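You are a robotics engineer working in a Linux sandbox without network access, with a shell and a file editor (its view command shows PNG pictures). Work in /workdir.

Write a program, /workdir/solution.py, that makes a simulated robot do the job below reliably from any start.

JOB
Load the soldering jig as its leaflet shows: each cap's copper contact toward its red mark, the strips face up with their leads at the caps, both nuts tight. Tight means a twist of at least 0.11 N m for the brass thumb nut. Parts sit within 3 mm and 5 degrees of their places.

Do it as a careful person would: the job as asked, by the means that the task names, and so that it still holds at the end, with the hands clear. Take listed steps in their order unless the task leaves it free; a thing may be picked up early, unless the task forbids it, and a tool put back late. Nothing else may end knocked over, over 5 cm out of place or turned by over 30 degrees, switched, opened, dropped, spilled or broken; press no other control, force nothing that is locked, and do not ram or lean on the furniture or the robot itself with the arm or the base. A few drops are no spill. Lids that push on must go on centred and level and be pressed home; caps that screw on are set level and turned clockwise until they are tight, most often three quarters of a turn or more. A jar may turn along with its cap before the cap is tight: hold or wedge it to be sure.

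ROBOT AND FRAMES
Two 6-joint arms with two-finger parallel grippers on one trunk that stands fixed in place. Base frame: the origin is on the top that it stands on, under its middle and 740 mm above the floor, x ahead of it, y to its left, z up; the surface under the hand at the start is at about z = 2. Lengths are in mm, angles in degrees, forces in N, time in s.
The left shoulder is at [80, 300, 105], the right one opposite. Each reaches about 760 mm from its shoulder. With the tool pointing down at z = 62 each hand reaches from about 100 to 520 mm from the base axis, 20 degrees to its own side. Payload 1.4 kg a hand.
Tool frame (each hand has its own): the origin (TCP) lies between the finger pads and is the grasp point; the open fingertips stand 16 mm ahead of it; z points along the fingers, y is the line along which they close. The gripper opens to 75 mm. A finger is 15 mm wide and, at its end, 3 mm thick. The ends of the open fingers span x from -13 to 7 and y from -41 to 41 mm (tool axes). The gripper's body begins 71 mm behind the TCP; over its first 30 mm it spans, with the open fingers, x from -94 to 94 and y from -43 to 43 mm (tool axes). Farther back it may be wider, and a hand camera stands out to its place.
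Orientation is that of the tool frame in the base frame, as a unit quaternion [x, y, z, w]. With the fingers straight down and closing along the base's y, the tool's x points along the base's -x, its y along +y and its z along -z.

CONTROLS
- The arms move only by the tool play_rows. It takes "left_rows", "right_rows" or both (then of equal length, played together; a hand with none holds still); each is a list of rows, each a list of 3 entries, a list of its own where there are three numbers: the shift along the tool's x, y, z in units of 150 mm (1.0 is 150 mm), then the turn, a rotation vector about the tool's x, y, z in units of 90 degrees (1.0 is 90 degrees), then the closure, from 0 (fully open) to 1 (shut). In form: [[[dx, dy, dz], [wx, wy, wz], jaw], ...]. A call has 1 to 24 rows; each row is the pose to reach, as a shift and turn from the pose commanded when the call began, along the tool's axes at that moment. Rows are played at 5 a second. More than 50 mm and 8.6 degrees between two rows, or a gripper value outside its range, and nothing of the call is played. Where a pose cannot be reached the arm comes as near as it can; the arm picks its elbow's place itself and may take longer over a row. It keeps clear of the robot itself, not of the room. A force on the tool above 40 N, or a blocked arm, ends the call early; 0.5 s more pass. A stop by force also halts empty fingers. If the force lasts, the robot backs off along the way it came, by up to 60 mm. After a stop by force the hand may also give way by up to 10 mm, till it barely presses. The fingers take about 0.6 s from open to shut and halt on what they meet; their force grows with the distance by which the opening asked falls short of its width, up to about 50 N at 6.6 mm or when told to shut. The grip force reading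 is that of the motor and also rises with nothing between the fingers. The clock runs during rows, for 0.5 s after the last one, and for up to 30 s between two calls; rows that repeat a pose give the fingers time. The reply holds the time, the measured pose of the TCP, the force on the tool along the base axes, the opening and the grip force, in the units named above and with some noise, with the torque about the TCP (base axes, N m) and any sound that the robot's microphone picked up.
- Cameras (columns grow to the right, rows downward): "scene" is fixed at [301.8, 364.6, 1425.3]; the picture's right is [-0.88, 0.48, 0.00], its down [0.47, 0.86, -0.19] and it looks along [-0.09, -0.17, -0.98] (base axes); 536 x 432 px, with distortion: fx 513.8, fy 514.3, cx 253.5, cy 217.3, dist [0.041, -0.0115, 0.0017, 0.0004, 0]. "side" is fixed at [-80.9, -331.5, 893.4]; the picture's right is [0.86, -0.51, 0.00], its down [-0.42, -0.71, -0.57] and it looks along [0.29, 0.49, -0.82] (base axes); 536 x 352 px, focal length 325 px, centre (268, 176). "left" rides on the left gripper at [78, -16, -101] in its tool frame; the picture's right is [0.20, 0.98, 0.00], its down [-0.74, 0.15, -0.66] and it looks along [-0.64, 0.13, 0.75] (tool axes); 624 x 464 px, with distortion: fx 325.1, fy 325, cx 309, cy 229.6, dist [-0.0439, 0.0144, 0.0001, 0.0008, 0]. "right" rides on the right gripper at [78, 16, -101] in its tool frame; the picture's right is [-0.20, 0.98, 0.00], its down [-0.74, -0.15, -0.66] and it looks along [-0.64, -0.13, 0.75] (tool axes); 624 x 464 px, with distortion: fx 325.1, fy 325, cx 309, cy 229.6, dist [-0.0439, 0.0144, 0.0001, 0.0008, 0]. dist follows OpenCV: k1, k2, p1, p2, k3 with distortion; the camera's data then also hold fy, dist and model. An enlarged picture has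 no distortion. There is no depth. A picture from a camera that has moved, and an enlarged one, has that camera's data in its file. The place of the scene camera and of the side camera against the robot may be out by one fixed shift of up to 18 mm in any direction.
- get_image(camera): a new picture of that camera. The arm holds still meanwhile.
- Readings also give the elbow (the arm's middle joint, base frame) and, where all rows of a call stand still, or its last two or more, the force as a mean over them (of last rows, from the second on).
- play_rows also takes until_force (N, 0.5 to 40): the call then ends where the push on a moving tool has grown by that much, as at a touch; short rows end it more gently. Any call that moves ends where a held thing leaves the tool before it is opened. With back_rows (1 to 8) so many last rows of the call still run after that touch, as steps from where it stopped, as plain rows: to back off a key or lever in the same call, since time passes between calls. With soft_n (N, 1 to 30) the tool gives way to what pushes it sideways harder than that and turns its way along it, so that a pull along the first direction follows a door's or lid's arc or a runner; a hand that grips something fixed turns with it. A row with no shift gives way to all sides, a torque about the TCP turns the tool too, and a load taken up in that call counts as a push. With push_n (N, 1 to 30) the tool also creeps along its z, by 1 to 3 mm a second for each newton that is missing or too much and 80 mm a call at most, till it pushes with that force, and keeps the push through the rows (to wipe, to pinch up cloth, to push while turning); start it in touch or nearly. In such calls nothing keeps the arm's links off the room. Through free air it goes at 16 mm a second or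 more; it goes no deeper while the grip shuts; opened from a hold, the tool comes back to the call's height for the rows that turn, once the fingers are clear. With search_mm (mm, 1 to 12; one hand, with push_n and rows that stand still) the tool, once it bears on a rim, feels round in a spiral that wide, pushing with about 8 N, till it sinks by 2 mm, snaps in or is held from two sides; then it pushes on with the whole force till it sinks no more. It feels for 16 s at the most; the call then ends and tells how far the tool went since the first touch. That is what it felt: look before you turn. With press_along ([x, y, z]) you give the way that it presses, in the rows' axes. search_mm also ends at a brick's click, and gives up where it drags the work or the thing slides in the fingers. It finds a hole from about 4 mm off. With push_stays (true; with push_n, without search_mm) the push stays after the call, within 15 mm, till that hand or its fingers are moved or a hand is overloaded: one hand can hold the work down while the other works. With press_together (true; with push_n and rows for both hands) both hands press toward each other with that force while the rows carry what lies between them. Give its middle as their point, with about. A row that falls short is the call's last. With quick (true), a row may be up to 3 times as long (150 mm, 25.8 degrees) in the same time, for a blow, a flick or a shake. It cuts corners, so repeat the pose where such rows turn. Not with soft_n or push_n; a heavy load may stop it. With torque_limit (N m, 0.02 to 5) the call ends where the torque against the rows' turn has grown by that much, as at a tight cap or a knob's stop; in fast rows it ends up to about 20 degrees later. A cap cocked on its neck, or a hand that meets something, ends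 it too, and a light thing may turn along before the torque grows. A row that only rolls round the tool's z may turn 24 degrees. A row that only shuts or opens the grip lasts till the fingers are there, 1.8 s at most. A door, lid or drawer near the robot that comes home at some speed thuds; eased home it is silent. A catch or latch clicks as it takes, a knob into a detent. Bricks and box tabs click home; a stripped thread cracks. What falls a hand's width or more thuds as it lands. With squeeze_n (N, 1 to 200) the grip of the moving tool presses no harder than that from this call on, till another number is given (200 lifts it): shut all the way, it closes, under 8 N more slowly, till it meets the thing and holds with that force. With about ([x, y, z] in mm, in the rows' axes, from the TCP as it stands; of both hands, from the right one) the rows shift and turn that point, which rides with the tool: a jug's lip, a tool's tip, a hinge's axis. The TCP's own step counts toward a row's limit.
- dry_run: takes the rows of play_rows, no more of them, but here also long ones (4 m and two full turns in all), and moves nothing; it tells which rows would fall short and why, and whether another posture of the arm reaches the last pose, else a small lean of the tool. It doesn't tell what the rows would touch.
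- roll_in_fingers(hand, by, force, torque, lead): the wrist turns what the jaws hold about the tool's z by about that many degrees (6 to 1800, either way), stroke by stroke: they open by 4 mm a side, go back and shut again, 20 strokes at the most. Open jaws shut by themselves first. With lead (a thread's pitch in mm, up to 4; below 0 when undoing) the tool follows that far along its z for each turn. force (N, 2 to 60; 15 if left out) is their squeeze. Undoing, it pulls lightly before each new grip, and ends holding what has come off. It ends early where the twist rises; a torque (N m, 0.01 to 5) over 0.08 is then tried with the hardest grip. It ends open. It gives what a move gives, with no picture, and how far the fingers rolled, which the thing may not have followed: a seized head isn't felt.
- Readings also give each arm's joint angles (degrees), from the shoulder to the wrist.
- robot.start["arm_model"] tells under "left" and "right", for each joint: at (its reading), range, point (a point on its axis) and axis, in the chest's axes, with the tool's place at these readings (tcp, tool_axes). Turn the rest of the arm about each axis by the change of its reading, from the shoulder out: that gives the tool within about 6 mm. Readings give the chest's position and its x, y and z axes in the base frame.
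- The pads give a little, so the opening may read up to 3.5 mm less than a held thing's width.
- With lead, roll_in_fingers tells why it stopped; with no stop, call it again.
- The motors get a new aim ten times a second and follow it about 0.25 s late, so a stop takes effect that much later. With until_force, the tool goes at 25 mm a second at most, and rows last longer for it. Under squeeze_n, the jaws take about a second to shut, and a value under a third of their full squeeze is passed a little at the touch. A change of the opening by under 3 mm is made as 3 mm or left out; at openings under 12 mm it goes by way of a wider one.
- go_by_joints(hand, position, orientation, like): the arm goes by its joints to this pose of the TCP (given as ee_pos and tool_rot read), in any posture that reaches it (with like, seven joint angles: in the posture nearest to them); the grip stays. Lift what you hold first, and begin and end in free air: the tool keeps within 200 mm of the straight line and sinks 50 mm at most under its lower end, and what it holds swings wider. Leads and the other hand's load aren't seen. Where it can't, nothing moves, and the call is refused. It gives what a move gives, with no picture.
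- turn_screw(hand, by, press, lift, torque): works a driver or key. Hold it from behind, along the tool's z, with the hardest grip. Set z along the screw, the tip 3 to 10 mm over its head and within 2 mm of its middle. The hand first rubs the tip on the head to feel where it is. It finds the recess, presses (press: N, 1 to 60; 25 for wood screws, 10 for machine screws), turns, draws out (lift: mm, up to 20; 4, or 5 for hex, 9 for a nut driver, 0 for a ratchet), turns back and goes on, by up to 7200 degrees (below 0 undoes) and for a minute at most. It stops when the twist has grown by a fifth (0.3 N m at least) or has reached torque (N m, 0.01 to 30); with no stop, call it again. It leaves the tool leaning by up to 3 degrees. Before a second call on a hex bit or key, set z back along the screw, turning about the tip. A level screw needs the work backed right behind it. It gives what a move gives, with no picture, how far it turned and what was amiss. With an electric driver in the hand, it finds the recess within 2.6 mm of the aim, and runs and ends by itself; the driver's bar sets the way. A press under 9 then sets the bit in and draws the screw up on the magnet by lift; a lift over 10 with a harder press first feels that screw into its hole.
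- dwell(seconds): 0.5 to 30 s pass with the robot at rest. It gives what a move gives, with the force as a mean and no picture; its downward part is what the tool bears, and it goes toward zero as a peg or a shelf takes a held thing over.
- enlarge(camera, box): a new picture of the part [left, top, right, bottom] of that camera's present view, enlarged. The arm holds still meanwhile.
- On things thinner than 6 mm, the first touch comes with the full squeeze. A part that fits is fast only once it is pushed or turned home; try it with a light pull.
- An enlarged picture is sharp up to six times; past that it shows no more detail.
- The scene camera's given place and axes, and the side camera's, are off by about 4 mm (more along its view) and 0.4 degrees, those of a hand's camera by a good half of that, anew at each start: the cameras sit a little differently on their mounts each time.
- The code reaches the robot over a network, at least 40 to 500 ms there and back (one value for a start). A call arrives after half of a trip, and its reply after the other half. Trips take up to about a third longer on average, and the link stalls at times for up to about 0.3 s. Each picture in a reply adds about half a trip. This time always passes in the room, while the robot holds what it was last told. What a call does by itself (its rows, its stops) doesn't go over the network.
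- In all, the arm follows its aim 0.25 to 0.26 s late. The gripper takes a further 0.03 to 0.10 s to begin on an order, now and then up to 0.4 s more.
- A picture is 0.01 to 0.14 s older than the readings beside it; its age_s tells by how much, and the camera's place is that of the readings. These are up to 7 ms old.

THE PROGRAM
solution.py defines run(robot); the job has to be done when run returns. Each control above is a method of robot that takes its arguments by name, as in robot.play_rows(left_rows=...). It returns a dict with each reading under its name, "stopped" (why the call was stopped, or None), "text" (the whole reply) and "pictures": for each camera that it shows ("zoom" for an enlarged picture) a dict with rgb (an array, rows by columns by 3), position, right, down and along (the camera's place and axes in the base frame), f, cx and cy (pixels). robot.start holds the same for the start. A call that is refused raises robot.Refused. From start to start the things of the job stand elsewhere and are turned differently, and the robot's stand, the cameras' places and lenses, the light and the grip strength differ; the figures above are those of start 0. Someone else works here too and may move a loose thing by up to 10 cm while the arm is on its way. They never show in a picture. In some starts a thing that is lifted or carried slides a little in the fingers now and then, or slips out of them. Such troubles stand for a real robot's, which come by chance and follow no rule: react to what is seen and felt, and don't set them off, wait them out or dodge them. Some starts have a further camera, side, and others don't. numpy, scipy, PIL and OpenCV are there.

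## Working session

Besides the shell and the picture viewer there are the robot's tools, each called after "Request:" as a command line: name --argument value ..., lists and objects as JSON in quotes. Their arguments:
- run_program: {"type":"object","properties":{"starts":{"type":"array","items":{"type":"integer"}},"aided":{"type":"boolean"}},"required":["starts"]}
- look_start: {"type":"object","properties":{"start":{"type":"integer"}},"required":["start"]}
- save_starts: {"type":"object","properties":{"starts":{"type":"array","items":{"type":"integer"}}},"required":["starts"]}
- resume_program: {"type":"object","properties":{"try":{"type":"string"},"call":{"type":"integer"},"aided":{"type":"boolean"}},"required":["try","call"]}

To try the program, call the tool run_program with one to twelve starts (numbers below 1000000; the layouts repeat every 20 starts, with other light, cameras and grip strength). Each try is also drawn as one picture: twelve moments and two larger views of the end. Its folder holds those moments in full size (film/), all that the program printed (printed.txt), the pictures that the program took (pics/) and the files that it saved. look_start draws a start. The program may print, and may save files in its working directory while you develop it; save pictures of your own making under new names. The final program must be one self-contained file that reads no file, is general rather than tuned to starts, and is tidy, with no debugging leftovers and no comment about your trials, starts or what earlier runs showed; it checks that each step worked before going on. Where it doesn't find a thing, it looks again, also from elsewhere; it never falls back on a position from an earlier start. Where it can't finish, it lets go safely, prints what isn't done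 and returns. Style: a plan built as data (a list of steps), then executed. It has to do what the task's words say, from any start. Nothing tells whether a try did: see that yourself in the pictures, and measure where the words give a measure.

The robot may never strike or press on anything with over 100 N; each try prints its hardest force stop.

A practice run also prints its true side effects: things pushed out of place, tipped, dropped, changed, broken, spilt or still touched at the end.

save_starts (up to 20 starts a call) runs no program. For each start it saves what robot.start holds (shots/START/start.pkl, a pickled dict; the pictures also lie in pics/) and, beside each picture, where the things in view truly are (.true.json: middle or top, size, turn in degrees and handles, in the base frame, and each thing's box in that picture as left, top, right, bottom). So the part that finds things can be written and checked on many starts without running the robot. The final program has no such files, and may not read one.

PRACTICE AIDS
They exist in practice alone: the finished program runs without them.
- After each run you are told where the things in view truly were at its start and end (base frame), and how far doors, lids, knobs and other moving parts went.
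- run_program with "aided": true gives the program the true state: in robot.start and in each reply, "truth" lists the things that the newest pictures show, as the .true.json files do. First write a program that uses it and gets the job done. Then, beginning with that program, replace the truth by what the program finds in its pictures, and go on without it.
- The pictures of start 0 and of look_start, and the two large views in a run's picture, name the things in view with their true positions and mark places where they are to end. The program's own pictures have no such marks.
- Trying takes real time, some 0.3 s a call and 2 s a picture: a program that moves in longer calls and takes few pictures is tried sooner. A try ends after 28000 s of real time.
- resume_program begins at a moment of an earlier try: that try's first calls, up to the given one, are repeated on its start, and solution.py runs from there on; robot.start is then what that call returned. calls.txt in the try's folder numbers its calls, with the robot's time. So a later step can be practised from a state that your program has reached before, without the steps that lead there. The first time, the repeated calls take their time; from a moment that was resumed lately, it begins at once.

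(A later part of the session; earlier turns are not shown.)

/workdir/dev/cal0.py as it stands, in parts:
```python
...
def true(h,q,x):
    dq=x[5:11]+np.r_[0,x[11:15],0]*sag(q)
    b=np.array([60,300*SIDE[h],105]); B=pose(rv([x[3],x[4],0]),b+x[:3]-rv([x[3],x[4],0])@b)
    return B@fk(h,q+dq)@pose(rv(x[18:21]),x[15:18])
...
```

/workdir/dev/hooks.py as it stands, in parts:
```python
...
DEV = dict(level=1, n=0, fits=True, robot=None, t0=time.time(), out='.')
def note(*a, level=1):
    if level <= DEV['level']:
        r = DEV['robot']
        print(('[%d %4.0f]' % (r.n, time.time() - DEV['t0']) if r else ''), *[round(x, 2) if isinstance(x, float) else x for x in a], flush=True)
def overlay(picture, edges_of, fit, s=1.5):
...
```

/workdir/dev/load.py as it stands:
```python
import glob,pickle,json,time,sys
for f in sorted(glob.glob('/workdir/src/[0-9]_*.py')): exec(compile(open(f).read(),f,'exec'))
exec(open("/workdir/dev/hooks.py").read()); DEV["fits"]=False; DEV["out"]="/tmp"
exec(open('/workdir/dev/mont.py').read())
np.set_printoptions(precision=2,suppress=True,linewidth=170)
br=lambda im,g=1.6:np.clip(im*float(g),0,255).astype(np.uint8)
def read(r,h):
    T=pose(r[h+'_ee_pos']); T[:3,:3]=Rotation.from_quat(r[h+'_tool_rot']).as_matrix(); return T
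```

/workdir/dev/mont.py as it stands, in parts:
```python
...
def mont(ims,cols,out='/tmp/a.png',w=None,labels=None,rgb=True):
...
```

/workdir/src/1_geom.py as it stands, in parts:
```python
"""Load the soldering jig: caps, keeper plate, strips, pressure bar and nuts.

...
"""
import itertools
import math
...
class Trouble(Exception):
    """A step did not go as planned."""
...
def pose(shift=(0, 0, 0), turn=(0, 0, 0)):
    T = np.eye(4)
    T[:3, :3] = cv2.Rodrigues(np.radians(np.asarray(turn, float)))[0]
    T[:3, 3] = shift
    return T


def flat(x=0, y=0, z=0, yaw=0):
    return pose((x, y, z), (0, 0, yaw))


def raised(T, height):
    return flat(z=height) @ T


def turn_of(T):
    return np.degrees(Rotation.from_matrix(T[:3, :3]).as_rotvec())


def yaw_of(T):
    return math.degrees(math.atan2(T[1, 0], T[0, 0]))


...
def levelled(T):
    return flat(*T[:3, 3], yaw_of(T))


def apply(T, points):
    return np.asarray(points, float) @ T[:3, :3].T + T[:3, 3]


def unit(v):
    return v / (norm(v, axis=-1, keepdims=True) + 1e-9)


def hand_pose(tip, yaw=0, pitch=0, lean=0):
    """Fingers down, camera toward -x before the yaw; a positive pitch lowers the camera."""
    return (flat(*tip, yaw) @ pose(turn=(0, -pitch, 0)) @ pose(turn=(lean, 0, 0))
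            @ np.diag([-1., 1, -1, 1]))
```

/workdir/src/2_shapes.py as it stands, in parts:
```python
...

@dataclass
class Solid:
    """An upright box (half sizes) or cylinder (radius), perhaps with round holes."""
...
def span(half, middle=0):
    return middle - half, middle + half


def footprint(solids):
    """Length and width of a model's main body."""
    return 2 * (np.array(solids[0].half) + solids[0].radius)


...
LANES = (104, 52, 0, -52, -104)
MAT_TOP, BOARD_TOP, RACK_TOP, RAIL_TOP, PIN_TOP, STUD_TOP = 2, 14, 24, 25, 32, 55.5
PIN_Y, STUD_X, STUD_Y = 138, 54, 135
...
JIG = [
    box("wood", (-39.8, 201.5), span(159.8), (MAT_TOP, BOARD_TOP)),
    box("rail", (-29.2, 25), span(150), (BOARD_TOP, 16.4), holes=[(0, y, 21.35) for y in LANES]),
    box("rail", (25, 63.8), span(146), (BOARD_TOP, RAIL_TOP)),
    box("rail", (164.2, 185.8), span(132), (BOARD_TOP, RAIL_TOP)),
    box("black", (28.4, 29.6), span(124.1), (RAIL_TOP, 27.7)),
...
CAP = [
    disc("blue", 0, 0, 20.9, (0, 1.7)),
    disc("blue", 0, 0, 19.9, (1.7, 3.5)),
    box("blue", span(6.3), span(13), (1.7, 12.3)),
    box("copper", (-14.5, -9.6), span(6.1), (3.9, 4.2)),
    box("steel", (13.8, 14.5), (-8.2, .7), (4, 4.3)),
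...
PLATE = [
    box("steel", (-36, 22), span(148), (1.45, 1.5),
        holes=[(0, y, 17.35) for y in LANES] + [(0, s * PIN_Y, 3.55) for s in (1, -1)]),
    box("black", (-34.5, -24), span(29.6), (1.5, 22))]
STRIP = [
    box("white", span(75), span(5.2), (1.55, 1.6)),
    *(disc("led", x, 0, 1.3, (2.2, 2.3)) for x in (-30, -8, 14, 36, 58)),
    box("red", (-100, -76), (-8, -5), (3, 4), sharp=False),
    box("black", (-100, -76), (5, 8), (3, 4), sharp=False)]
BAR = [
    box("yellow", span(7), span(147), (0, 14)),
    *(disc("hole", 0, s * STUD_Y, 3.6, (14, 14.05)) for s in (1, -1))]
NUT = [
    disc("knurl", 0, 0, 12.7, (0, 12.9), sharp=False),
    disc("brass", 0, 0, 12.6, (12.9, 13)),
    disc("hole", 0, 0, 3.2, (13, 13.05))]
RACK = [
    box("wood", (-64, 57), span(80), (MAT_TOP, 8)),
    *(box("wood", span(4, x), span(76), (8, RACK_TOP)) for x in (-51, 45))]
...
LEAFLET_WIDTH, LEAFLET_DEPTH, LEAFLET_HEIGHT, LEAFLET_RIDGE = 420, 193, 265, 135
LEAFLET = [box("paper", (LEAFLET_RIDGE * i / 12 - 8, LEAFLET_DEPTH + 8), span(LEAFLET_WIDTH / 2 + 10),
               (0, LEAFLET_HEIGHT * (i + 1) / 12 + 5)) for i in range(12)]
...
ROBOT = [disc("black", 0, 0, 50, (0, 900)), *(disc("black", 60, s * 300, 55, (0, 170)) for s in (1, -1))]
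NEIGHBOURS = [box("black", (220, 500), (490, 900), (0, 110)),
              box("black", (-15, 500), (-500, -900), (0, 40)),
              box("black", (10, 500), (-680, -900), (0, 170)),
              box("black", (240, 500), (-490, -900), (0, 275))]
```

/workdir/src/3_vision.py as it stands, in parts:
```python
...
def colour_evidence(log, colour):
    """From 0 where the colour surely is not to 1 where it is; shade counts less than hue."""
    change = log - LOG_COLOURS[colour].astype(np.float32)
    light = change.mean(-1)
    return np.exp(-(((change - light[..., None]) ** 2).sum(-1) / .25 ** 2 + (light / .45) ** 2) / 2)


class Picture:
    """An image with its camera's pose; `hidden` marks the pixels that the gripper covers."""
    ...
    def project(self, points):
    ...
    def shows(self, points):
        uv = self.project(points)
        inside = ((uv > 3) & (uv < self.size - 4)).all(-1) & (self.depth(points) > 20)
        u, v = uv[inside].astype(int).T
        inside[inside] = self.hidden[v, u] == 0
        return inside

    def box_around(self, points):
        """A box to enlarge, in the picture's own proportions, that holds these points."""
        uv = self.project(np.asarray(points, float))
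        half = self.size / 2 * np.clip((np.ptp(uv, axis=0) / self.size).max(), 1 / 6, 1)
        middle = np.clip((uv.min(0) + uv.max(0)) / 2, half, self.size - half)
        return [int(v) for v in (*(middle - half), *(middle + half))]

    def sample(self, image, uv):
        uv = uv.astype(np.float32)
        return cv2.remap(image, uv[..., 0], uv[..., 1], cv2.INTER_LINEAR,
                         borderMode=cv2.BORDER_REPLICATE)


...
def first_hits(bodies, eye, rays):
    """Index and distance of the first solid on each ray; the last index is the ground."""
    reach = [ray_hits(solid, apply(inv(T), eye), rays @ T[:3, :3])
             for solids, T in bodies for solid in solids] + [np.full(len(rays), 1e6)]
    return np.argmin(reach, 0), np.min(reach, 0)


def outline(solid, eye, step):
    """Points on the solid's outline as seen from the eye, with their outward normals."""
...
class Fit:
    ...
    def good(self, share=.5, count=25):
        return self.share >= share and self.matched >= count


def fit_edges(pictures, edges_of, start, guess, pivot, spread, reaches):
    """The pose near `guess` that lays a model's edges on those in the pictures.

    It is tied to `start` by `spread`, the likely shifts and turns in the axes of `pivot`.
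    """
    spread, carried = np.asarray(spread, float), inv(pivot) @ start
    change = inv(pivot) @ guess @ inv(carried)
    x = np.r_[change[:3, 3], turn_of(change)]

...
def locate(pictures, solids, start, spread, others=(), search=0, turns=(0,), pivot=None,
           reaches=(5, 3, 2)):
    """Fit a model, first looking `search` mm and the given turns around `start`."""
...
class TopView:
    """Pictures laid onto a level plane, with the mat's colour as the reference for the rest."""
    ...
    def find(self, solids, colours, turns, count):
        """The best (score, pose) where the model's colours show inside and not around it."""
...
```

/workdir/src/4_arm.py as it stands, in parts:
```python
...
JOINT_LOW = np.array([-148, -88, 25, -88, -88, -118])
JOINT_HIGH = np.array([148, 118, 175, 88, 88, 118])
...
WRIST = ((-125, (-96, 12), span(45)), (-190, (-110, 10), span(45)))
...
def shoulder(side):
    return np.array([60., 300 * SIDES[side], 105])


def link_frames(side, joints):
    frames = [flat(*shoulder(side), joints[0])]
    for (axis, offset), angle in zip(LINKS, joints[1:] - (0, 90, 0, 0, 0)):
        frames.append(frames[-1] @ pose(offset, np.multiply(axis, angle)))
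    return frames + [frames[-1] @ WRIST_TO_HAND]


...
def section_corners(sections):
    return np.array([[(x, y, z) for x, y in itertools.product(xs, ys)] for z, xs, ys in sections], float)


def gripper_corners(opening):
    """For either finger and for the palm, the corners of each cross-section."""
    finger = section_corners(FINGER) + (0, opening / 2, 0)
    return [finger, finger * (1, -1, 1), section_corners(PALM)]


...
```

View /tmp/a.png

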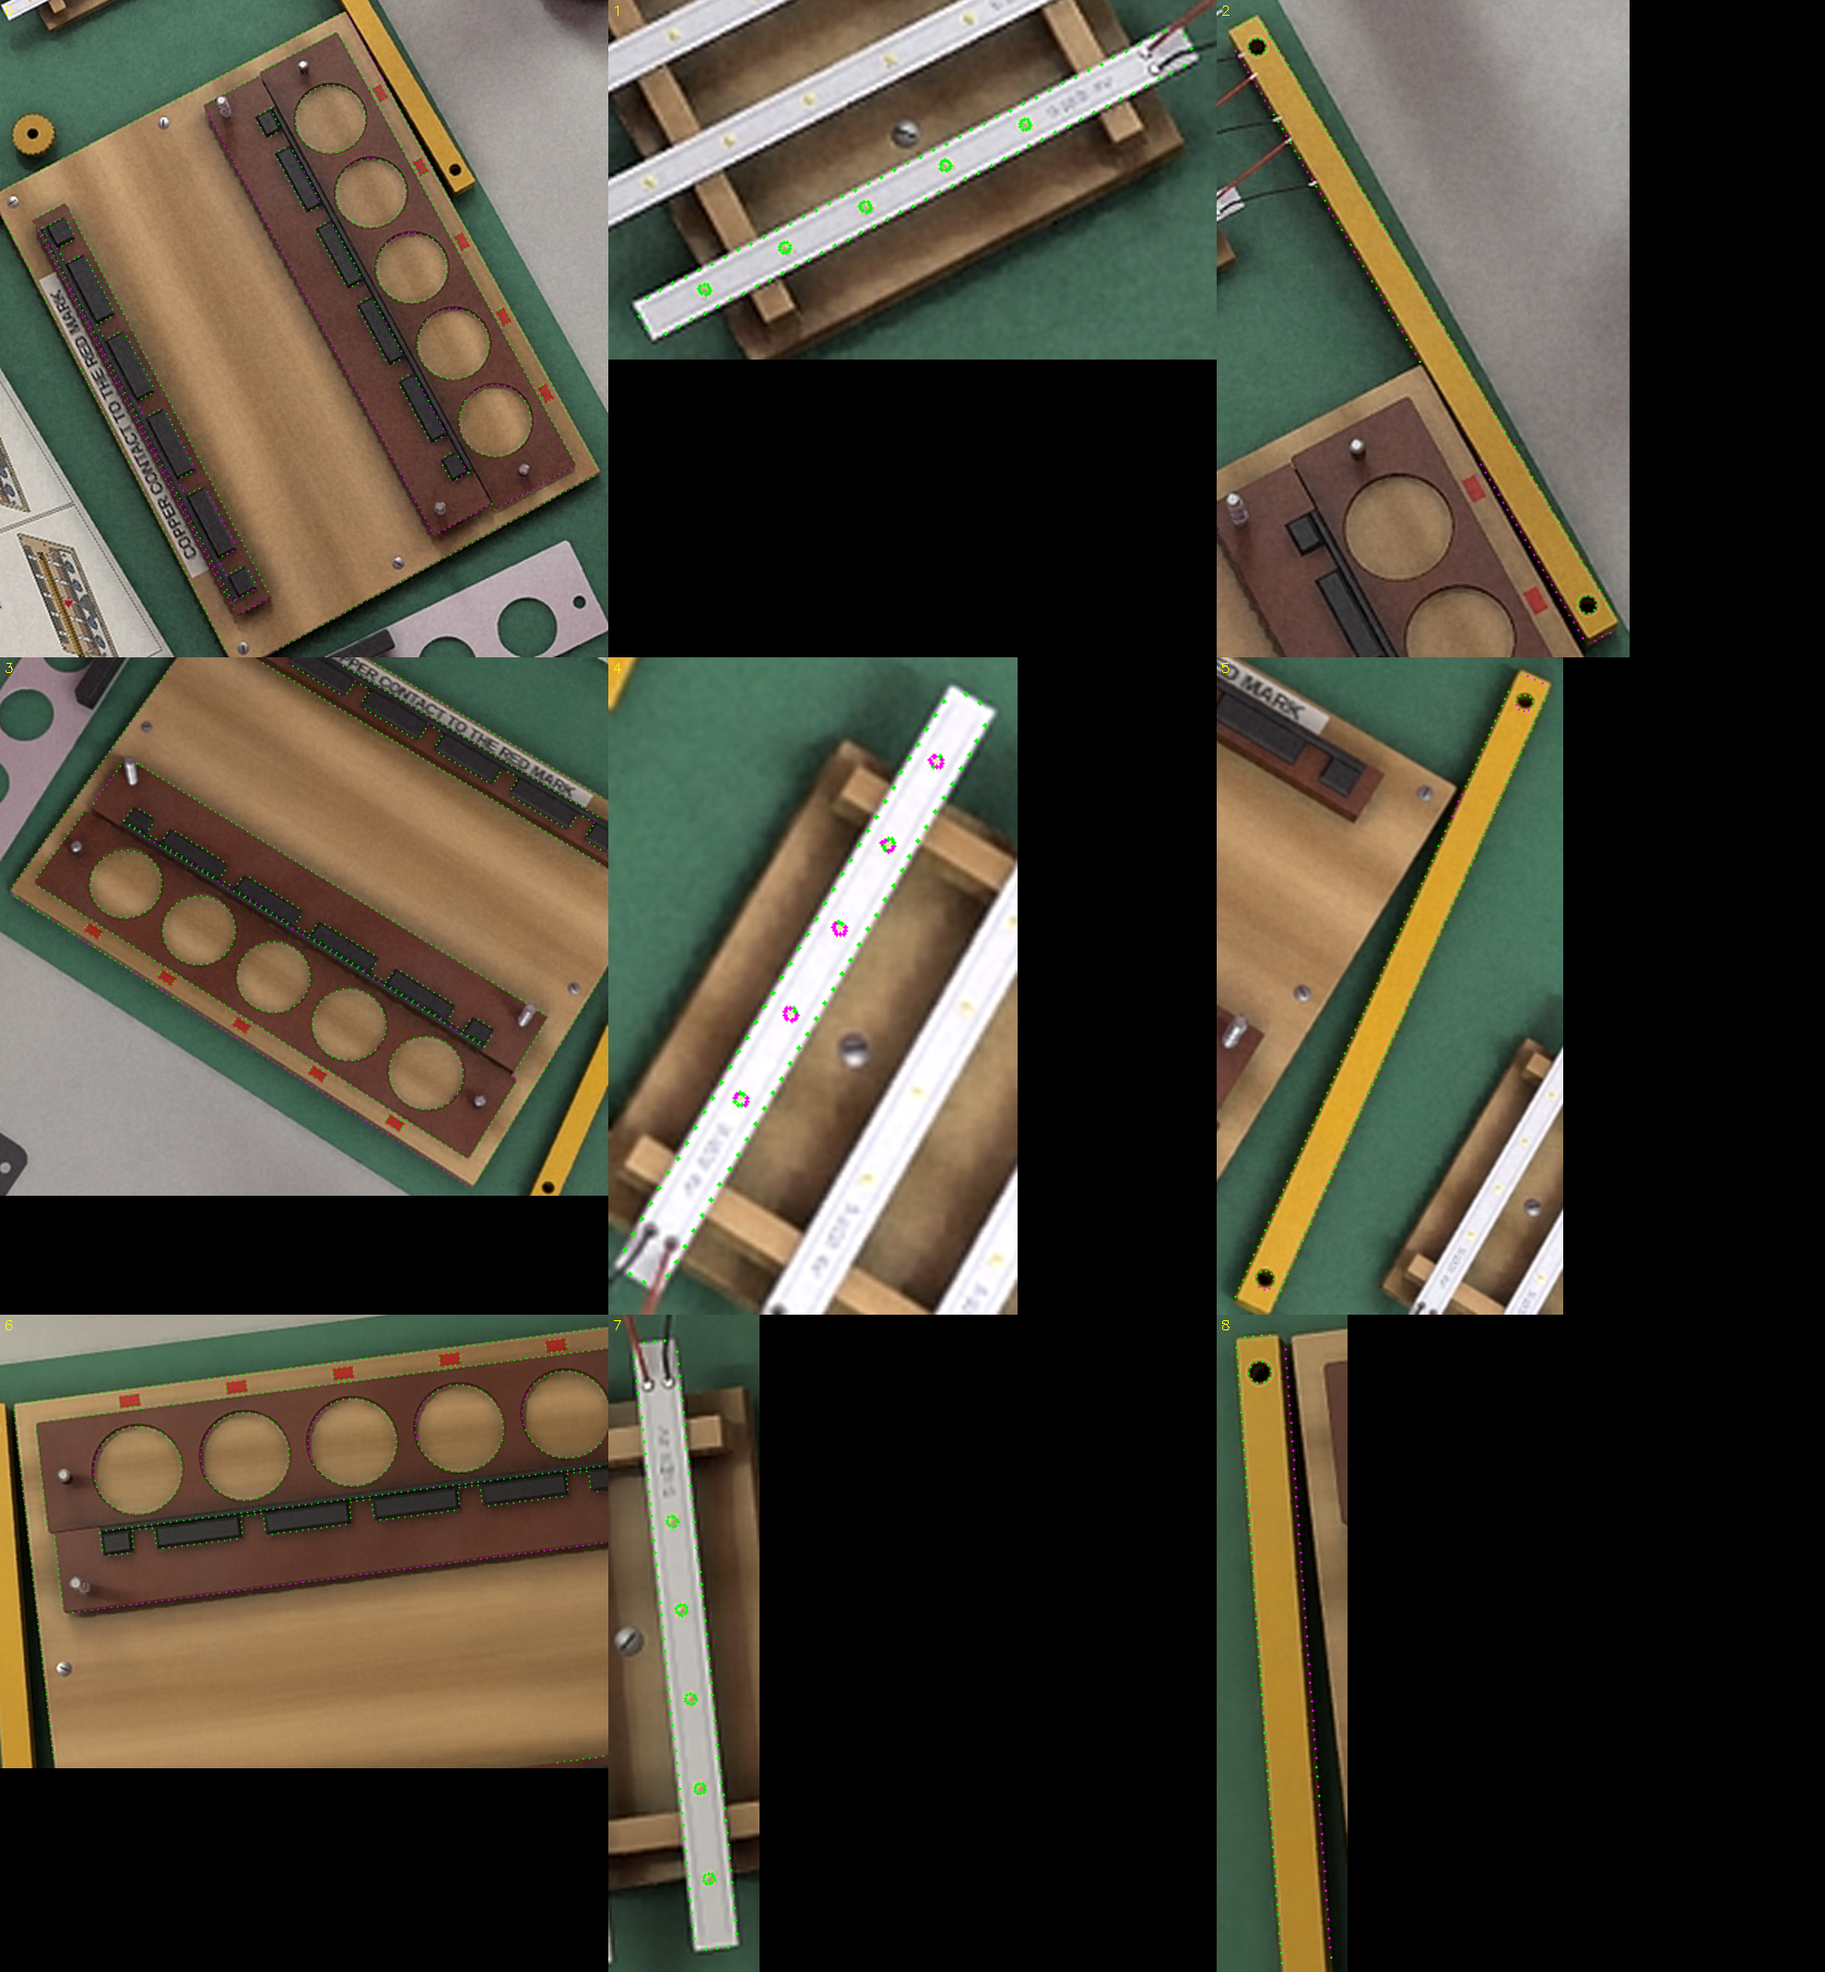

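```bash
cd /workdir; cat > src/5_parts.py <<'E'
# ------------------------------------------------------------------------------- parts

@dataclass
class Grip:
    hand: np.ndarray        # in the part's frame
    width: float
    opening: float
    cost: float
    seats: bool = True      # whether the part can be seated when held like this


def grips(tip, yaws, width, opening, pitches=(0, -15, 15, 30, -30), cost=0, upright=False):
    return [Grip(hand_pose(np.add(tip, (0, 0, 4 * abs(math.sin(math.radians(pitch))))), yaw, pitch),
                 width, opening, cost + abs(pitch) / 10 + max(pitch - 10, 0) / 8, not (upright and pitch))
            for yaw in yaws for pitch in pitches]


@dataclass(eq=False)
class Kind:
    name: str
    solids: list
    colour: str             # what it mostly shows from above, and how clearly at the least
    clear: float
    turns: range            # the yaws that differ in outline
    alike: tuple            # the yaws that make no difference at all
    seats: list             # in the jig's frame, in the order of loading
    entry: float            # how far above its seat it begins to engage
    grips: list
    squeeze: float
    spots: list             # where it may be put down for a new grip

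    @property
    def height(self):
        return max(s.z[1] for s in self.solids if s.sharp)

    @property
    def reach(self):
        return footprint(self.solids).max() / 2

    def corners(self, margin=0):
        x, y = footprint(self.solids) / 2 + margin
        return np.array(list(itertools.product(span(x), span(y), (0, self.height))))


BOARD_SPOTS = [(112, y, BOARD_TOP) for y in (-130, -78, -26, 26, 78, 130)]
MAT_SPOTS = [(x, y, MAT_TOP) for x in (20, 100, 180) for y in (-195, 195)]

CAPS = Kind(
    "cap", CAP, "blue", .15, range(0, 180, 10), (0,), [flat(0, y, BOARD_TOP) for y in LANES[::-1]], 2.4,
    grips((0, 0, 6.2), (90, -90), 12.6, 24) + grips((0, 0, 6.2), (0, 180), 26, 37, cost=.5), 20,
    [flat(*spot, yaw) for spot in BOARD_SPOTS[2:] for yaw in range(0, 360, 45)])
PLATES = Kind(
    "keeper plate", PLATE, "steel", .38, range(0, 360, 4), (0,), [flat(z=17.5)], PIN_TOP - 17.5,
    grips((-29.2, 0, 6), (0, 180), 59.2, 73, (0, -15, 15)), 45,
    [flat(105, 215, MAT_TOP, yaw) for yaw in (90, -90)])
STRIPS = Kind(
    "strip", STRIP, "white", .55, range(0, 180, 3), (0,), [flat(105, y, RAIL_TOP) for y in LANES], 2.7,
    [grip for x, cost in ((-18, 0), (8, 1), (-32, 1))
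     for grip in grips((x, 0, -3.5), (0, 180), 10.4, 21, (0, -15, 15, 30), cost)], 15,
    [flat(105, y, 27.7) for y in (-78, -26)])
BARS = Kind(
    "pressure bar", BAR, "yellow", .15, range(0, 180, 2), (0, 180), [flat(STUD_X, 0, 26.6)], STUD_TOP - 26.6,
    [grip for z, opening, cost in ((4, 24, 0), (6, 19, 1.5), (8, 17.5, 3))
     for grip in grips((0, 0, z), (90,), 14, opening, (0, -15, 15, 30), cost)], 45,
    [flat(105, -195, MAT_TOP, 90), flat(-70, -60, MAT_TOP), flat(112, 0, 27.3)])
NUTS = Kind(
    "nut", NUT, "brass", .4, range(1), tuple(range(0, 360, 20)),
    [flat(STUD_X, y, STUD_TOP) for y in (STUD_Y, -STUD_Y)], 0,
    grips((0, 0, 3), (0,), 25.4, 38, upright=True), 25,
    [flat(*spot) for spot in BOARD_SPOTS + MAT_SPOTS])
KINDS = (CAPS, PLATES, STRIPS, BARS, NUTS)


@dataclass(eq=False)
class Part:
    kind: Kind
    pose: np.ndarray
    seat: int = None        # which seat it is in, if any


def marked_side(pictures, kind, T):
    """Positive if the copper contact or the leads are on the side that T says, else negative."""
    if kind is CAPS:
        points = np.array([(x, y, 4.25) for x in (-13.5, -10.5) for y in (-4.5, -1.5, 1.5, 4.5)])
    else:
        points = np.array([(x, y, 2) for x in np.arange(-73, -62, .7) for y in np.arange(-3.5, 3.6, .7)])
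    vote = 0
    for picture in pictures:
        for sign in (1, -1):
            world = apply(T, points * (sign, sign, 1))
            seen = picture.shows(world)
            if kind is CAPS:
                seen &= first_hits([(CAP[2:3], T)], picture.eye, world - picture.eye)[1] > 1
            if seen.mean() > .45:
                log = picture.sample(picture.log, picture.project(world[seen])[None])[0] - picture.cast
                if kind is CAPS:
                    vote += sign * (np.mean(log[:, 0] > log[:, 2] - .1) - .4)
                else:
                    vote += sign * (min(np.ptp(np.percentile(log[:, 1], (5, 80))), .4) - .2)
    return vote


def measure(pictures, part, spread, others, search=0, turns=(0,), pivot=None):
    """Fit a part, turning it end for end where its marks say so."""
    kind = part.kind
    fit = locate(pictures, kind.solids, part.pose, spread, others, search, turns, pivot)
    if kind in (CAPS, STRIPS) and pivot is None and marked_side(pictures, kind, fit.pose) < -.1:
        fit = locate(pictures, kind.solids, fit.pose @ flat(yaw=180), spread, others)
    return fit


class Bench:
    """What is known of the work place. The jig, as first seen, fixes the world frame."""
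    AREA = ((-130, 480), (-520, 520))       # where parts may lie, in the jig's frame

    def __init__(self, robot):
        self.robot, self.parts = robot, []
        self.jig = self.rack = self.leaflet = self.overview = None
        self.camera_error = np.eye(4)

    def bodies(self, without=None):
        rack = [] if self.rack is None else [(RACK, self.rack)]
        return [(JIG, self.jig), *rack, *((p.kind.solids, p.pose) for p in self.parts if p is not without)]

    def room(self, without=None):
        return Room([*self.bodies(without), (LEAFLET, self.leaflet), (NEIGHBOURS, self.jig), (ROBOT, np.eye(4))])

    def loose(self, kind):
        return [p for p in self.parts if p.kind is kind and p.seat is None]

    def support(self, kind, T, without=None, margin=-2):
        """Height of the highest thing under a part's outline."""
        x, y = footprint(kind.solids) / 2 + margin
        grid = np.array([(a, b, 0) for a in np.linspace(-x, x, int(x / 2) + 2)
                         for b in np.linspace(-y, y, int(y / 2) + 2)])
        if kind.solids[0].radius:
            grid = grid[norm(grid, axis=1) <= x]
        eye = np.array([*T[:2, 3], 1e5])
        reach = first_hits(self.bodies(without), eye, apply(flat(*T[:2, 3], 0, yaw_of(T)), grid) - eye)[1]
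        return max(MAT_TOP, (1 - reach.min()) * 1e5)

    def scene(self, points=None):
        """A picture from the scene camera, enlarged around the points if there are any."""
        if points is None:
            picture = self.overview = Picture(self.robot.get_image(camera="scene")["pictures"]["scene"])
        else:
            box = self.overview.box_around(points)
            picture = Picture(self.robot.enlarge(camera="scene", box=box)["pictures"]["zoom"])
        picture.pose = self.camera_error @ picture.pose
        return picture

    def find_jig(self):
        spread = (20, 20, 20, .4, .4, 4)
        view = TopView([self.scene()], np.eye(4), ((50, 750), (-500, 700)), BOARD_TOP, 4)
        for _, guess in view.find(JIG, ("wood", "rail"), range(-45, 46, 3), 2):
            fit = locate([self.overview], JIG, guess, spread, search=10)
            close = self.scene(apply(fit.pose, [(x, y, 0) for x in (-50, 210) for y in span(170)]))
            fit = locate([close], JIG, fit.pose, spread)
            if fit.good():
                self.jig = flat(*fit.pose[:2, 3], 0, yaw_of(fit.pose))
                self.camera_error = self.jig @ inv(fit.pose)
                self.overview.pose = self.camera_error @ self.overview.pose
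                note("jig", fit.pose[:3, 3], turn_of(fit.pose), fit.share)  #DBG
                return
        raise Trouble("the jig was not found")

    def find_leaflet(self):
        """The stand whose white front has the clearest lower and side borders."""
        def face(up, y):
            return up * LEAFLET_RIDGE / LEAFLET_HEIGHT, y, MAT_TOP + up

        half, picture = LEAFLET_WIDTH / 2, self.overview
        borders = [[(face(up, s * (half - 5)), face(up, s * (half + 6))) for up in range(20, 220, 14)] for s in (1, -1)]
        borders.append([(face(6, y), (-6, y, MAT_TOP)) for y in range(-195, 200, 26)])
        places = np.array(list(itertools.product(range(200, 400, 3), range(-200, 200, 4), [0])))
        paper, best = colour_evidence(picture.log - picture.cast, "paper"), -np.inf
        for yaw in range(-10, 11, 2):
            points = apply(self.jig, places[:, None] + apply(flat(yaw=yaw), np.reshape(borders, (-1, 3))))
            seen = picture.sample(paper, picture.project(points))
            score = (seen[:, ::2] - seen[:, 1::2]).mean(1)
            if score.max() > best:
                best, self.leaflet = score.max(), self.jig @ flat(*places[score.argmax()], yaw)
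        note("leaflet", (inv(self.jig) @ self.leaflet)[:2, 3], yaw_of(self.leaflet), float(best))  #DBG

    def survey(self, kinds):
        """Find the loose parts of these kinds afresh with the scene camera."""
        (x0, x1), (y0, y1) = self.AREA
        xs, ys = np.linspace(x0, x1, 3), np.linspace(y0, y1, 5)
        tiles = [self.scene(apply(self.jig, [(x, y, 10) for x in xs[i:i + 2] for y in ys[j:j + 2]]))
                 for i in range(2) for j in range(4)]
        self.parts = [p for p in self.parts if p.seat is not None or p.kind not in kinds]
        for kind in kinds:
            self.spot(kind, tiles, lambda points: [self.scene(points)])
        if self.rack is None and self.loose(STRIPS):
            middle = np.median([p.pose[:2, 3] for p in self.loose(STRIPS)], 0)
            self.rack = flat(*middle, 0, np.median([yaw_of(p.pose) for p in self.loose(STRIPS)]))

    def missing(self, kind):
        return len(kind.seats) - sum(p.kind is kind for p in self.parts)

    def spot(self, kind, pictures, closer):
        """Add the parts of a kind that show in the pictures and are not yet known."""
        level = RACK_TOP if kind is STRIPS else MAT_TOP
        top = next(s.z[1] for s in kind.solids if s.colour == kind.colour)
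        view = TopView(pictures, self.jig, self.AREA, level + top, 3 if kind.reach > 100 else 2)
        turns = (0,) if kind is CAPS else kind.turns
        for score, T in view.find(kind.solids, (kind.colour,), turns, len(kind.seats) + 3):
            known = any(p.kind is kind and norm((p.pose - T)[:2, 3]) < 9 for p in self.parts)
            if known or score < kind.clear or not self.missing(kind):
                continue
            on_rack = kind is STRIPS and self.rack is None
            part = Part(kind, raised(T, RACK_TOP if on_rack else self.support(kind, T)))
            fit = measure(closer(apply(part.pose, kind.corners(15))), part, (8, 8, 1.5, .3, .3, 10),
                          self.bodies(), 9, kind.turns if kind is CAPS else (0,))
            note("  spotted", kind.name, float(score), fit.share, (inv(self.jig) @ fit.pose)[:3, 3], yaw_of(fit.pose))  #DBG
            if fit.good(.55):
                part.pose = levelled(fit.pose)
                self.parts.append(part)


E
cat > src/6_plan.py <<'E'
# ---------------------------------------------------------------------------- planning

class Room:
    """Solids to keep clear of."""

    def __init__(self, bodies):
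        self.table = np.array([(*apply(T, (*s.centre, 0))[:2], math.radians(yaw_of(T)), *s.half, s.radius,
                                *np.add(s.z, T[2, 3])) for solids, T in bodies for s in solids])

    def gap(self, cloud):
        """The least distance from balls (x, y, z, radius) to any solid or to the table."""
        x, y, yaw, half_x, half_y, radius, low, high = self.table[self.table[:, 7] > cloud[:, 2].min() - 30].T
        dx, dy, z = cloud[:, :1] - x, cloud[:, 1:2] - y, cloud[:, 2:3]
        along = abs(dx * np.cos(yaw) + dy * np.sin(yaw)) - half_x
        across = abs(dy * np.cos(yaw) - dx * np.sin(yaw)) - half_y
        side = np.hypot(along.clip(0), across.clip(0)) + np.maximum(along, across).clip(max=0) - radius
        level = np.maximum(low - z, z - high)
        distance = np.hypot(side.clip(0), level.clip(0)) + np.maximum(side, level).clip(max=0)
        return (np.minimum(distance.min(1), cloud[:, 2] - MAT_TOP) - cloud[:, 3]).min()


def skin(sections, spacing, radius):
    """Balls over the sides of a body that is given by the corners of its cross-sections."""
    balls = []
    for near, far in zip(sections, sections[1:]):
        step = spacing(near[0, 2])
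        for corners in np.linspace(near, far, int(abs(far[0, 2] - near[0, 2]) / step) + 2):
            for i, j in ((0, 1), (1, 3), (3, 2), (2, 0)):
                count = int(norm(corners[i] - corners[j]) / step) + 1
                balls += [(*p, radius(p[2])) for p in np.linspace(corners[i], corners[j], count, False)]
    return balls


@functools.cache
def hand_cloud(opening):
    """The hand as balls; the farther from the fingertips, the more room they ask for."""
    camera = [(78, y, -117, 32) for y in (-16, 16)] + [(40, 0, -140, 25)]
    return np.array(camera + [
        ball for sections in (*gripper_corners(opening), section_corners(WRIST))
        for ball in skin(sections, lambda z: 6 + min(-z, 80) / 4, lambda z: np.interp(-z, (15, 85), (0, 7)))])


@functools.cache
def part_cloud(kind):
    corners = kind.corners(10 if kind is STRIPS else 0).reshape(4, 2, 3).transpose(1, 0, 2)
    return np.array(skin(corners, lambda z: 14, lambda z: 0))


def arm_cloud(arm, joints, opening, load=None):
    """The hand, the forearm and a load (kind, pose in the hand) as balls in the world."""
    def placed(T, cloud):
        return np.c_[apply(T, cloud[:, :3]), cloud[:, 3]]

    hand, frames = arm.calibration.hand(joints), link_frames(arm.side, joints)
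    elbow, wrist, roll = (frames[i][:3, 3] for i in (2, 3, 4))
    links = np.vstack([np.linspace(elbow, wrist, 6)[2:], [roll]])
    clouds = [placed(hand, hand_cloud(opening)), np.c_[links, np.full(len(links), 55)]]
    if load:
        clouds.append(placed(hand @ load[1], part_cloud(load[0])))
    return np.vstack(clouds)


def strain(arm, hand, opening, room):
    """A cost that grows as the hand nears the arm's limits or other things, there and above."""
    joints = [arm.calibration.joints(raised(hand, height)) for height in (0, 28)]
    margin = min(map(joint_margin, joints))
    if margin < 2:
        return np.inf
    gap = min(room.gap(arm_cloud(arm, q, opening)) for q in joints)
    return np.inf if gap < .2 else max(0, 12 - margin) / 4 + max(0, 3 - gap)


@dataclass
class Move:
    """One carry of a part: by which arm and grip, from which of its alike poses, to where."""
    cost: float
    arm: Arm
    grip: Grip
    turn: float
    goal: np.ndarray
    final: bool


def best_move(bench, arms, part, seat, barred=(), may_rest=True):
    """The cheapest carry to the seat, or the first of two by way of a resting spot."""
    kind, room = part.kind, bench.room(without=part)
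    ways = [(arm, grip) for arm in arms for grip in kind.grips if (arm, grip) not in barred]

    def costs(T):
        return np.array([[strain(arm, T @ flat(yaw=turn) @ grip.hand, grip.opening, room)
                          for turn in kind.alike] for arm, grip in ways])

    def carry(start, end, goal, final):
        total = start.min(1) + end.min(1) + [
            grip.cost if grip.seats or not final else np.inf for _, grip in ways]
        i = total.argmin()
        return Move(total[i], *ways[i], kind.alike[start[i].argmin()],
                    goal @ flat(yaw=kind.alike[end[i].argmin()]), final)

    goal = bench.jig @ kind.seats[seat]
    here, there = costs(part.pose), costs(goal)
    best = carry(here, there, goal, True)
    if best.cost > DETOUR_COST and may_rest:
        for spot in (bench.jig @ T for T in kind.spots):
            if bench.support(kind, spot, part, 4) < spot[2, 3] + .5 and norm((spot - part.pose)[:2, 3]) > 10:
                between = costs(spot)
                move = carry(here, between, spot, False)
                move.cost += carry(between, there, goal, True).cost + DETOUR_COST
                best = min(best, move, key=lambda m: m.cost)
    return best


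DETOUR_COST = 6


def route_to(arm, goal, room, opening, load=None, heights=(45, 65, 85, 110, 140)):
    """Joint readings that lead up, across and down to a pose, as low as is clear."""
    def lifted(T, height):
        return raised(T, max(0, height - T[2, 3]))

    def drawn_in(T, radius):
        outward = T[:2, 3] - shoulder(arm.side)[:2]
        return flat(*unit(outward) * min(0, radius - norm(outward))) @ T

    def within_limits(T):
        return np.clip(arm.calibration.joints(T), JOINT_LOW + 2, JOINT_HIGH - 2)

    best, start = (-np.inf, None), arm.hand
    for radius, height in itertools.product((None, 330, 240), heights):
        over = [lifted(start, height), lifted(goal, height)]
        if radius:
            over[1:1] = [drawn_in(T, radius) for T in over]
        route, gap = [within_limits(T) for T in over], np.inf
        for q in (q for a, b in zip(route, route[1:]) for q in np.linspace(a, b, int(abs(b - a).max() / 4) + 2)):
            gap = min(gap, room.gap(arm_cloud(arm, q, opening, load)))
            if gap <= best[0]:
                break
        if gap > best[0]:
            best = gap, route
        if gap > 14:
            break
    note("    route", float(best[0]), radius, height, level=2)  #DBG
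    if best[0] < 2:
        raise Trouble(f"the {arm.side} arm has no clear way")
    return [*best[1], within_limits(goal)]


E
sed -i 's/^import itertools/import functools\nimport itertools/' src/1_geom.py
sed -i 's/^@dataclass\nclass Grip/XX/' src/5_parts.py; python3 - <<'E'
s=open('/workdir/src/5_parts.py').read()
s=s.replace("@dataclass\nclass Grip","@dataclass(eq=False)\nclass Grip")
open('/workdir/src/5_parts.py','w').write(s)
E
cat > dev/fake.py <<'E'
class Fake:
    """Serves scene pictures from a recorded run; zooms are resampled from the recorded tiles."""
    def __init__(s,log):
        s.start=log[0][2]; s.base=[l[2] for l in log if l[0]=='get_image' and l[1]['camera']=='scene'][0]
        s.tiles=[l[2]['pictures']['zoom'] for l in log if l[0]=='enlarge' and l[1]['camera']=='scene']
    def get_image(s,camera): return s.base
    def enlarge(s,camera,box):
        b=s.base['pictures']['scene']; H,W=b['rgb'].shape[:2]; k=W/(box[2]-box[0])
        z=dict(b,f=b['f']*k,cx=(b['cx']-box[0])*k,cy=(b['cy']-box[1])*k); z.pop('dist',0); z.pop('fy',0)
        u,v=np.meshgrid(np.arange(W),np.arange(H)); X=np.array(b['position'])+1000*(((u-z['cx'])/z['f'])[...,None]*b['right']+((v-z['cy'])/z['f'])[...,None]*b['down']+np.array(b['along']))
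        im=np.zeros((H,W,3),np.uint8)
        for t in [b]+s.tiles:
            p=Picture(t); m=p.shows(X)
            if m.any(): im[m]=p.sample(p.rgb,p.project(X))[m]
        z['rgb']=im; return dict(pictures=dict(zoom=z))
E
cat > /tmp/t.py <<'E'
exec(open('dev/load.py').read()); exec(open('dev/fake.py').read())
B={}
for s in range(10):
    DEV['level']=1 if s<1 else 0
    r=Fake(pickle.load(open(f'runs/009_start{s}/log.pkl','rb'))); b=Bench(r); b.find_jig(); t0=time.time(); b.find_leaflet(); t1=time.time(); b.survey(KINDS)
    th=json.load(open(f'shots/{s}/pics/000_scene.true.json'))['things']
    caps=[t for t in th if 'cap' in t['name']]; E=[]
    for p in b.loose(CAPS):
        t=min(caps,key=lambda t:norm(p.pose[:2,3]-t['centre'][:2])); E.append([*(p.pose[:2,3]-t['centre'][:2]),(yaw_of(p.pose)-t['yaw'])%360-180,p.pose[2,3]])
    E=np.array(E); sh=E[:,:2].mean(0); L=[(np.array(t['centre'][:2]),t['yaw']+90) for t in th if 'leaflet' in t['name']]
    print(s,[b.missing(k) for k in KINDS],'jig',b.jig[:2,3]-sh,E[:,2],E[:,3],np.array([yaw_of(p.pose) for p in b.loose(STRIPS)]),'leaf',apply(b.leaflet,(96.5,0,0))[:2]-sh,round(yaw_of(b.leaflet)),L,'%.1f'%(t1-t0))
    B[s]=dict(jig=b.jig,rack=b.rack,leaflet=b.leaflet,parts=[(KINDS.index(p.kind),p.pose) for p in b.parts])
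pickle.dump(B,open('/tmp/B.pkl','wb'))
E
python3 /tmp/t.py
```

```text
 jig [218.51 146.01  11.43] [0.2  0.1  0.03] 0.72Traceback (most recent call last):
  File "/tmp/t.py", line 5, in <module>
    r=Fake(pickle.load(open(f'runs/009_start{s}/log.pkl','rb'))); b=Bench(r); b.find_jig(); t0=time.time(); b.find_leaflet(); t1=time.time(); b.survey(KINDS)
                                                                                                            ~~~~~~~~~~~~~~^^
  File "/workdir/src/5_parts.py", line 178, in find_leaflet
    points = apply(self.jig, places[:, None] + apply(flat(yaw=yaw), np.reshape(borders, (-1, 3))))
                                                                    ~~~~~~~~~~^^^^^^^^^^^^^^^^^^
    return _wrapfunc(a, 'reshape', shape, order=order)
    return _wrapit(obj, method, *args, **kwds)
    conv = _array_converter(obj)
ValueError: setting an array element with a sequence. The requested array has an inhomogeneous shape after 1 dimensions. The detected shape was (3,) + inhomogeneous part.
```

```bash
cd /workdir; python3 - <<'E'
s=open('/workdir/src/5_parts.py').read()
s=s.replace('''        borders = [[(face(up, s * (half - 5)), face(up, s * (half + 6))) for up in range(20, 220, 14)] for s in (1, -1)]
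        borders.append([(face(6, y), (-6, y, MAT_TOP)) for y in range(-195, 200, 26)])
''','''        borders = [(face(up, s * (half - 5)), face(up, s * (half + 6))) for up in range(20, 220, 14) for s in (1, -1)]
        borders += [(face(6, y), (-6, y, MAT_TOP)) for y in range(-195, 200, 26)]
''')
open('/workdir/src/5_parts.py','w').write(s)
E
python3 /tmp/t.py
```

```text
 jig [218.51 146.01  11.43] [0.2  0.1  0.03] 0.72
 leaflet [245. -72.] 4.03 0.83
   spotted cap 0.41 0.11 [ 85.35 303.66   1.99] -178.56
   spotted cap 0.4 0.0 [ 85.33 413.21   2.03] 0.45
   spotted cap 0.4 0.66 [ -5.26 305.05   2.23] 23.76
   spotted cap 0.4 0.75 [ -4.12 378.66   2.77] -151.09
   spotted cap 0.37 0.69 [297.29 311.55   2.55] -133.44
   spotted keeper plate 0.63 0.96 [144.89 213.25   2.04] 87.14
   spotted strip 0.84 0.91 [  67.98 -253.92   24.67] 0.05
   spotted strip 0.83 0.91 [  68.09 -316.07   24.67] -0.01
   spotted strip 0.82 0.91 [  68.07 -347.22   24.6 ] -0.06
   spotted strip 0.81 0.91 [  68.07 -285.01   24.67] 0.07
   spotted strip 0.77 0.9 [  68.01 -378.32   24.63] -0.05
   spotted pressure bar 0.32 0.78 [ -47.55 -175.28    1.91] 1.63
   spotted nut 0.7 0.98 [ 225.02 -323.14    1.95] 5.51
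   spotted nut 0.7 0.8 [ 162.78 -181.83    1.94] 1.35
0 [2, 0, 0, 0, 0] jig [205.56 139.86] [-0.24 -0.09 -0.44] [2.23 2.77 2.55] [ 0.05 -0.01 -0.06  0.07 -0.05] leaf [546.86  74.79] 4 [(array([546.,  74.]), 4.0)] 0.4
1 [3, 0, 0, 0, 0] jig [260.39 -10.9 ] [0.79 0.36] [2.4 2.6] [0.75 0.76 0.78 0.74 0.71] leaf [643.7   6. ] 1 [] 0.4
2 [1, 0, 0, 0, 0] jig [256.05 189.75] [ 0.67  1.18 -3.21 -0.91] [2.11 2.41 2.46 2.28] [0.17 0.22 0.14 0.19 0.18] leaf [636.62 160.02] -2 [] 0.4
3 [3, 0, 0, 0, 0] jig [256.04 139.22] [-1.43  0.19] [2.15 2.36] [0.05 0.09 0.09 0.07 0.1 ] leaf [636.54 139.82] 0 [] 0.3
4 [4, 0, 0, 0, 0] jig [205.44 140.27] [0.2] [2.5] [-0.09 -0.06 -0.14 -0.11 -0.12] leaf [585.94 139.89] 0 [(array([584., 140.]), 0.0)] 0.3
5 [2, 0, 0, 0, 0] jig [255.35  -9.8 ] [ 0.81 -2.05  0.  ] [2.19 2.24 2.7 ] [0.07 0.05 0.23 0.08 0.06] leaf [635.85  -9.91] 0 [] 0.4Traceback (most recent call last):
  File "/tmp/t.py", line 10, in <module>
    E=np.array(E); sh=E[:,:2].mean(0); L=[(np.array(t['centre'][:2]),t['yaw']+90) for t in th if 'leaflet' in t['name']]
                      ~^^^^^^
IndexError: too many indices for array: array is 1-dimensional, but 2 were indexed
```

```bash
cd /workdir; cat > /tmp/t2.py <<'E'
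exec(open('dev/load.py').read()); exec(open('dev/fake.py').read())
ims=[]
def dev_fit(P,eo,f,sol):
    if sol is CAP: ims.append(overlay(P[0],eo,f,2)[232:632,336:736])
for s in (0,4):
    r=Fake(pickle.load(open(f'runs/009_start{s}/log.pkl','rb'))); b=Bench(r); b.find_jig(); b.survey([CAPS])
mont(ims,5)
E
python3 /tmp/t2.py
```

```text
 jig [218.51 146.01  11.43] [0.2  0.1  0.03] 0.72
   spotted cap 0.41 0.11 [ 85.35 303.66   1.99] -178.56
   spotted cap 0.4 0.0 [ 85.33 413.21   2.03] 0.45
   spotted cap 0.4 0.66 [ -5.26 305.05   2.23] 23.76
   spotted cap 0.4 0.75 [ -4.12 378.66   2.77] -151.09
   spotted cap 0.37 0.69 [297.29 311.55   2.55] -133.44
 jig [198.81 132.67  12.88] [ 0.05  0.5  -0.06] 0.77
   spotted cap 0.44 0.01 [ 62.67 291.66   2.04] 3.97
   spotted cap 0.4 0.0 [164. 300.   2.] -0.06
   spotted cap 0.4 0.58 [ -7.74 296.72   2.5 ] 26.2
   spotted cap 0.38 0.53 [ 41.61 378.55   2.37] 50.62
   spotted cap 0.38 0.49 [-59.71 376.44   2.78] -131.45
```

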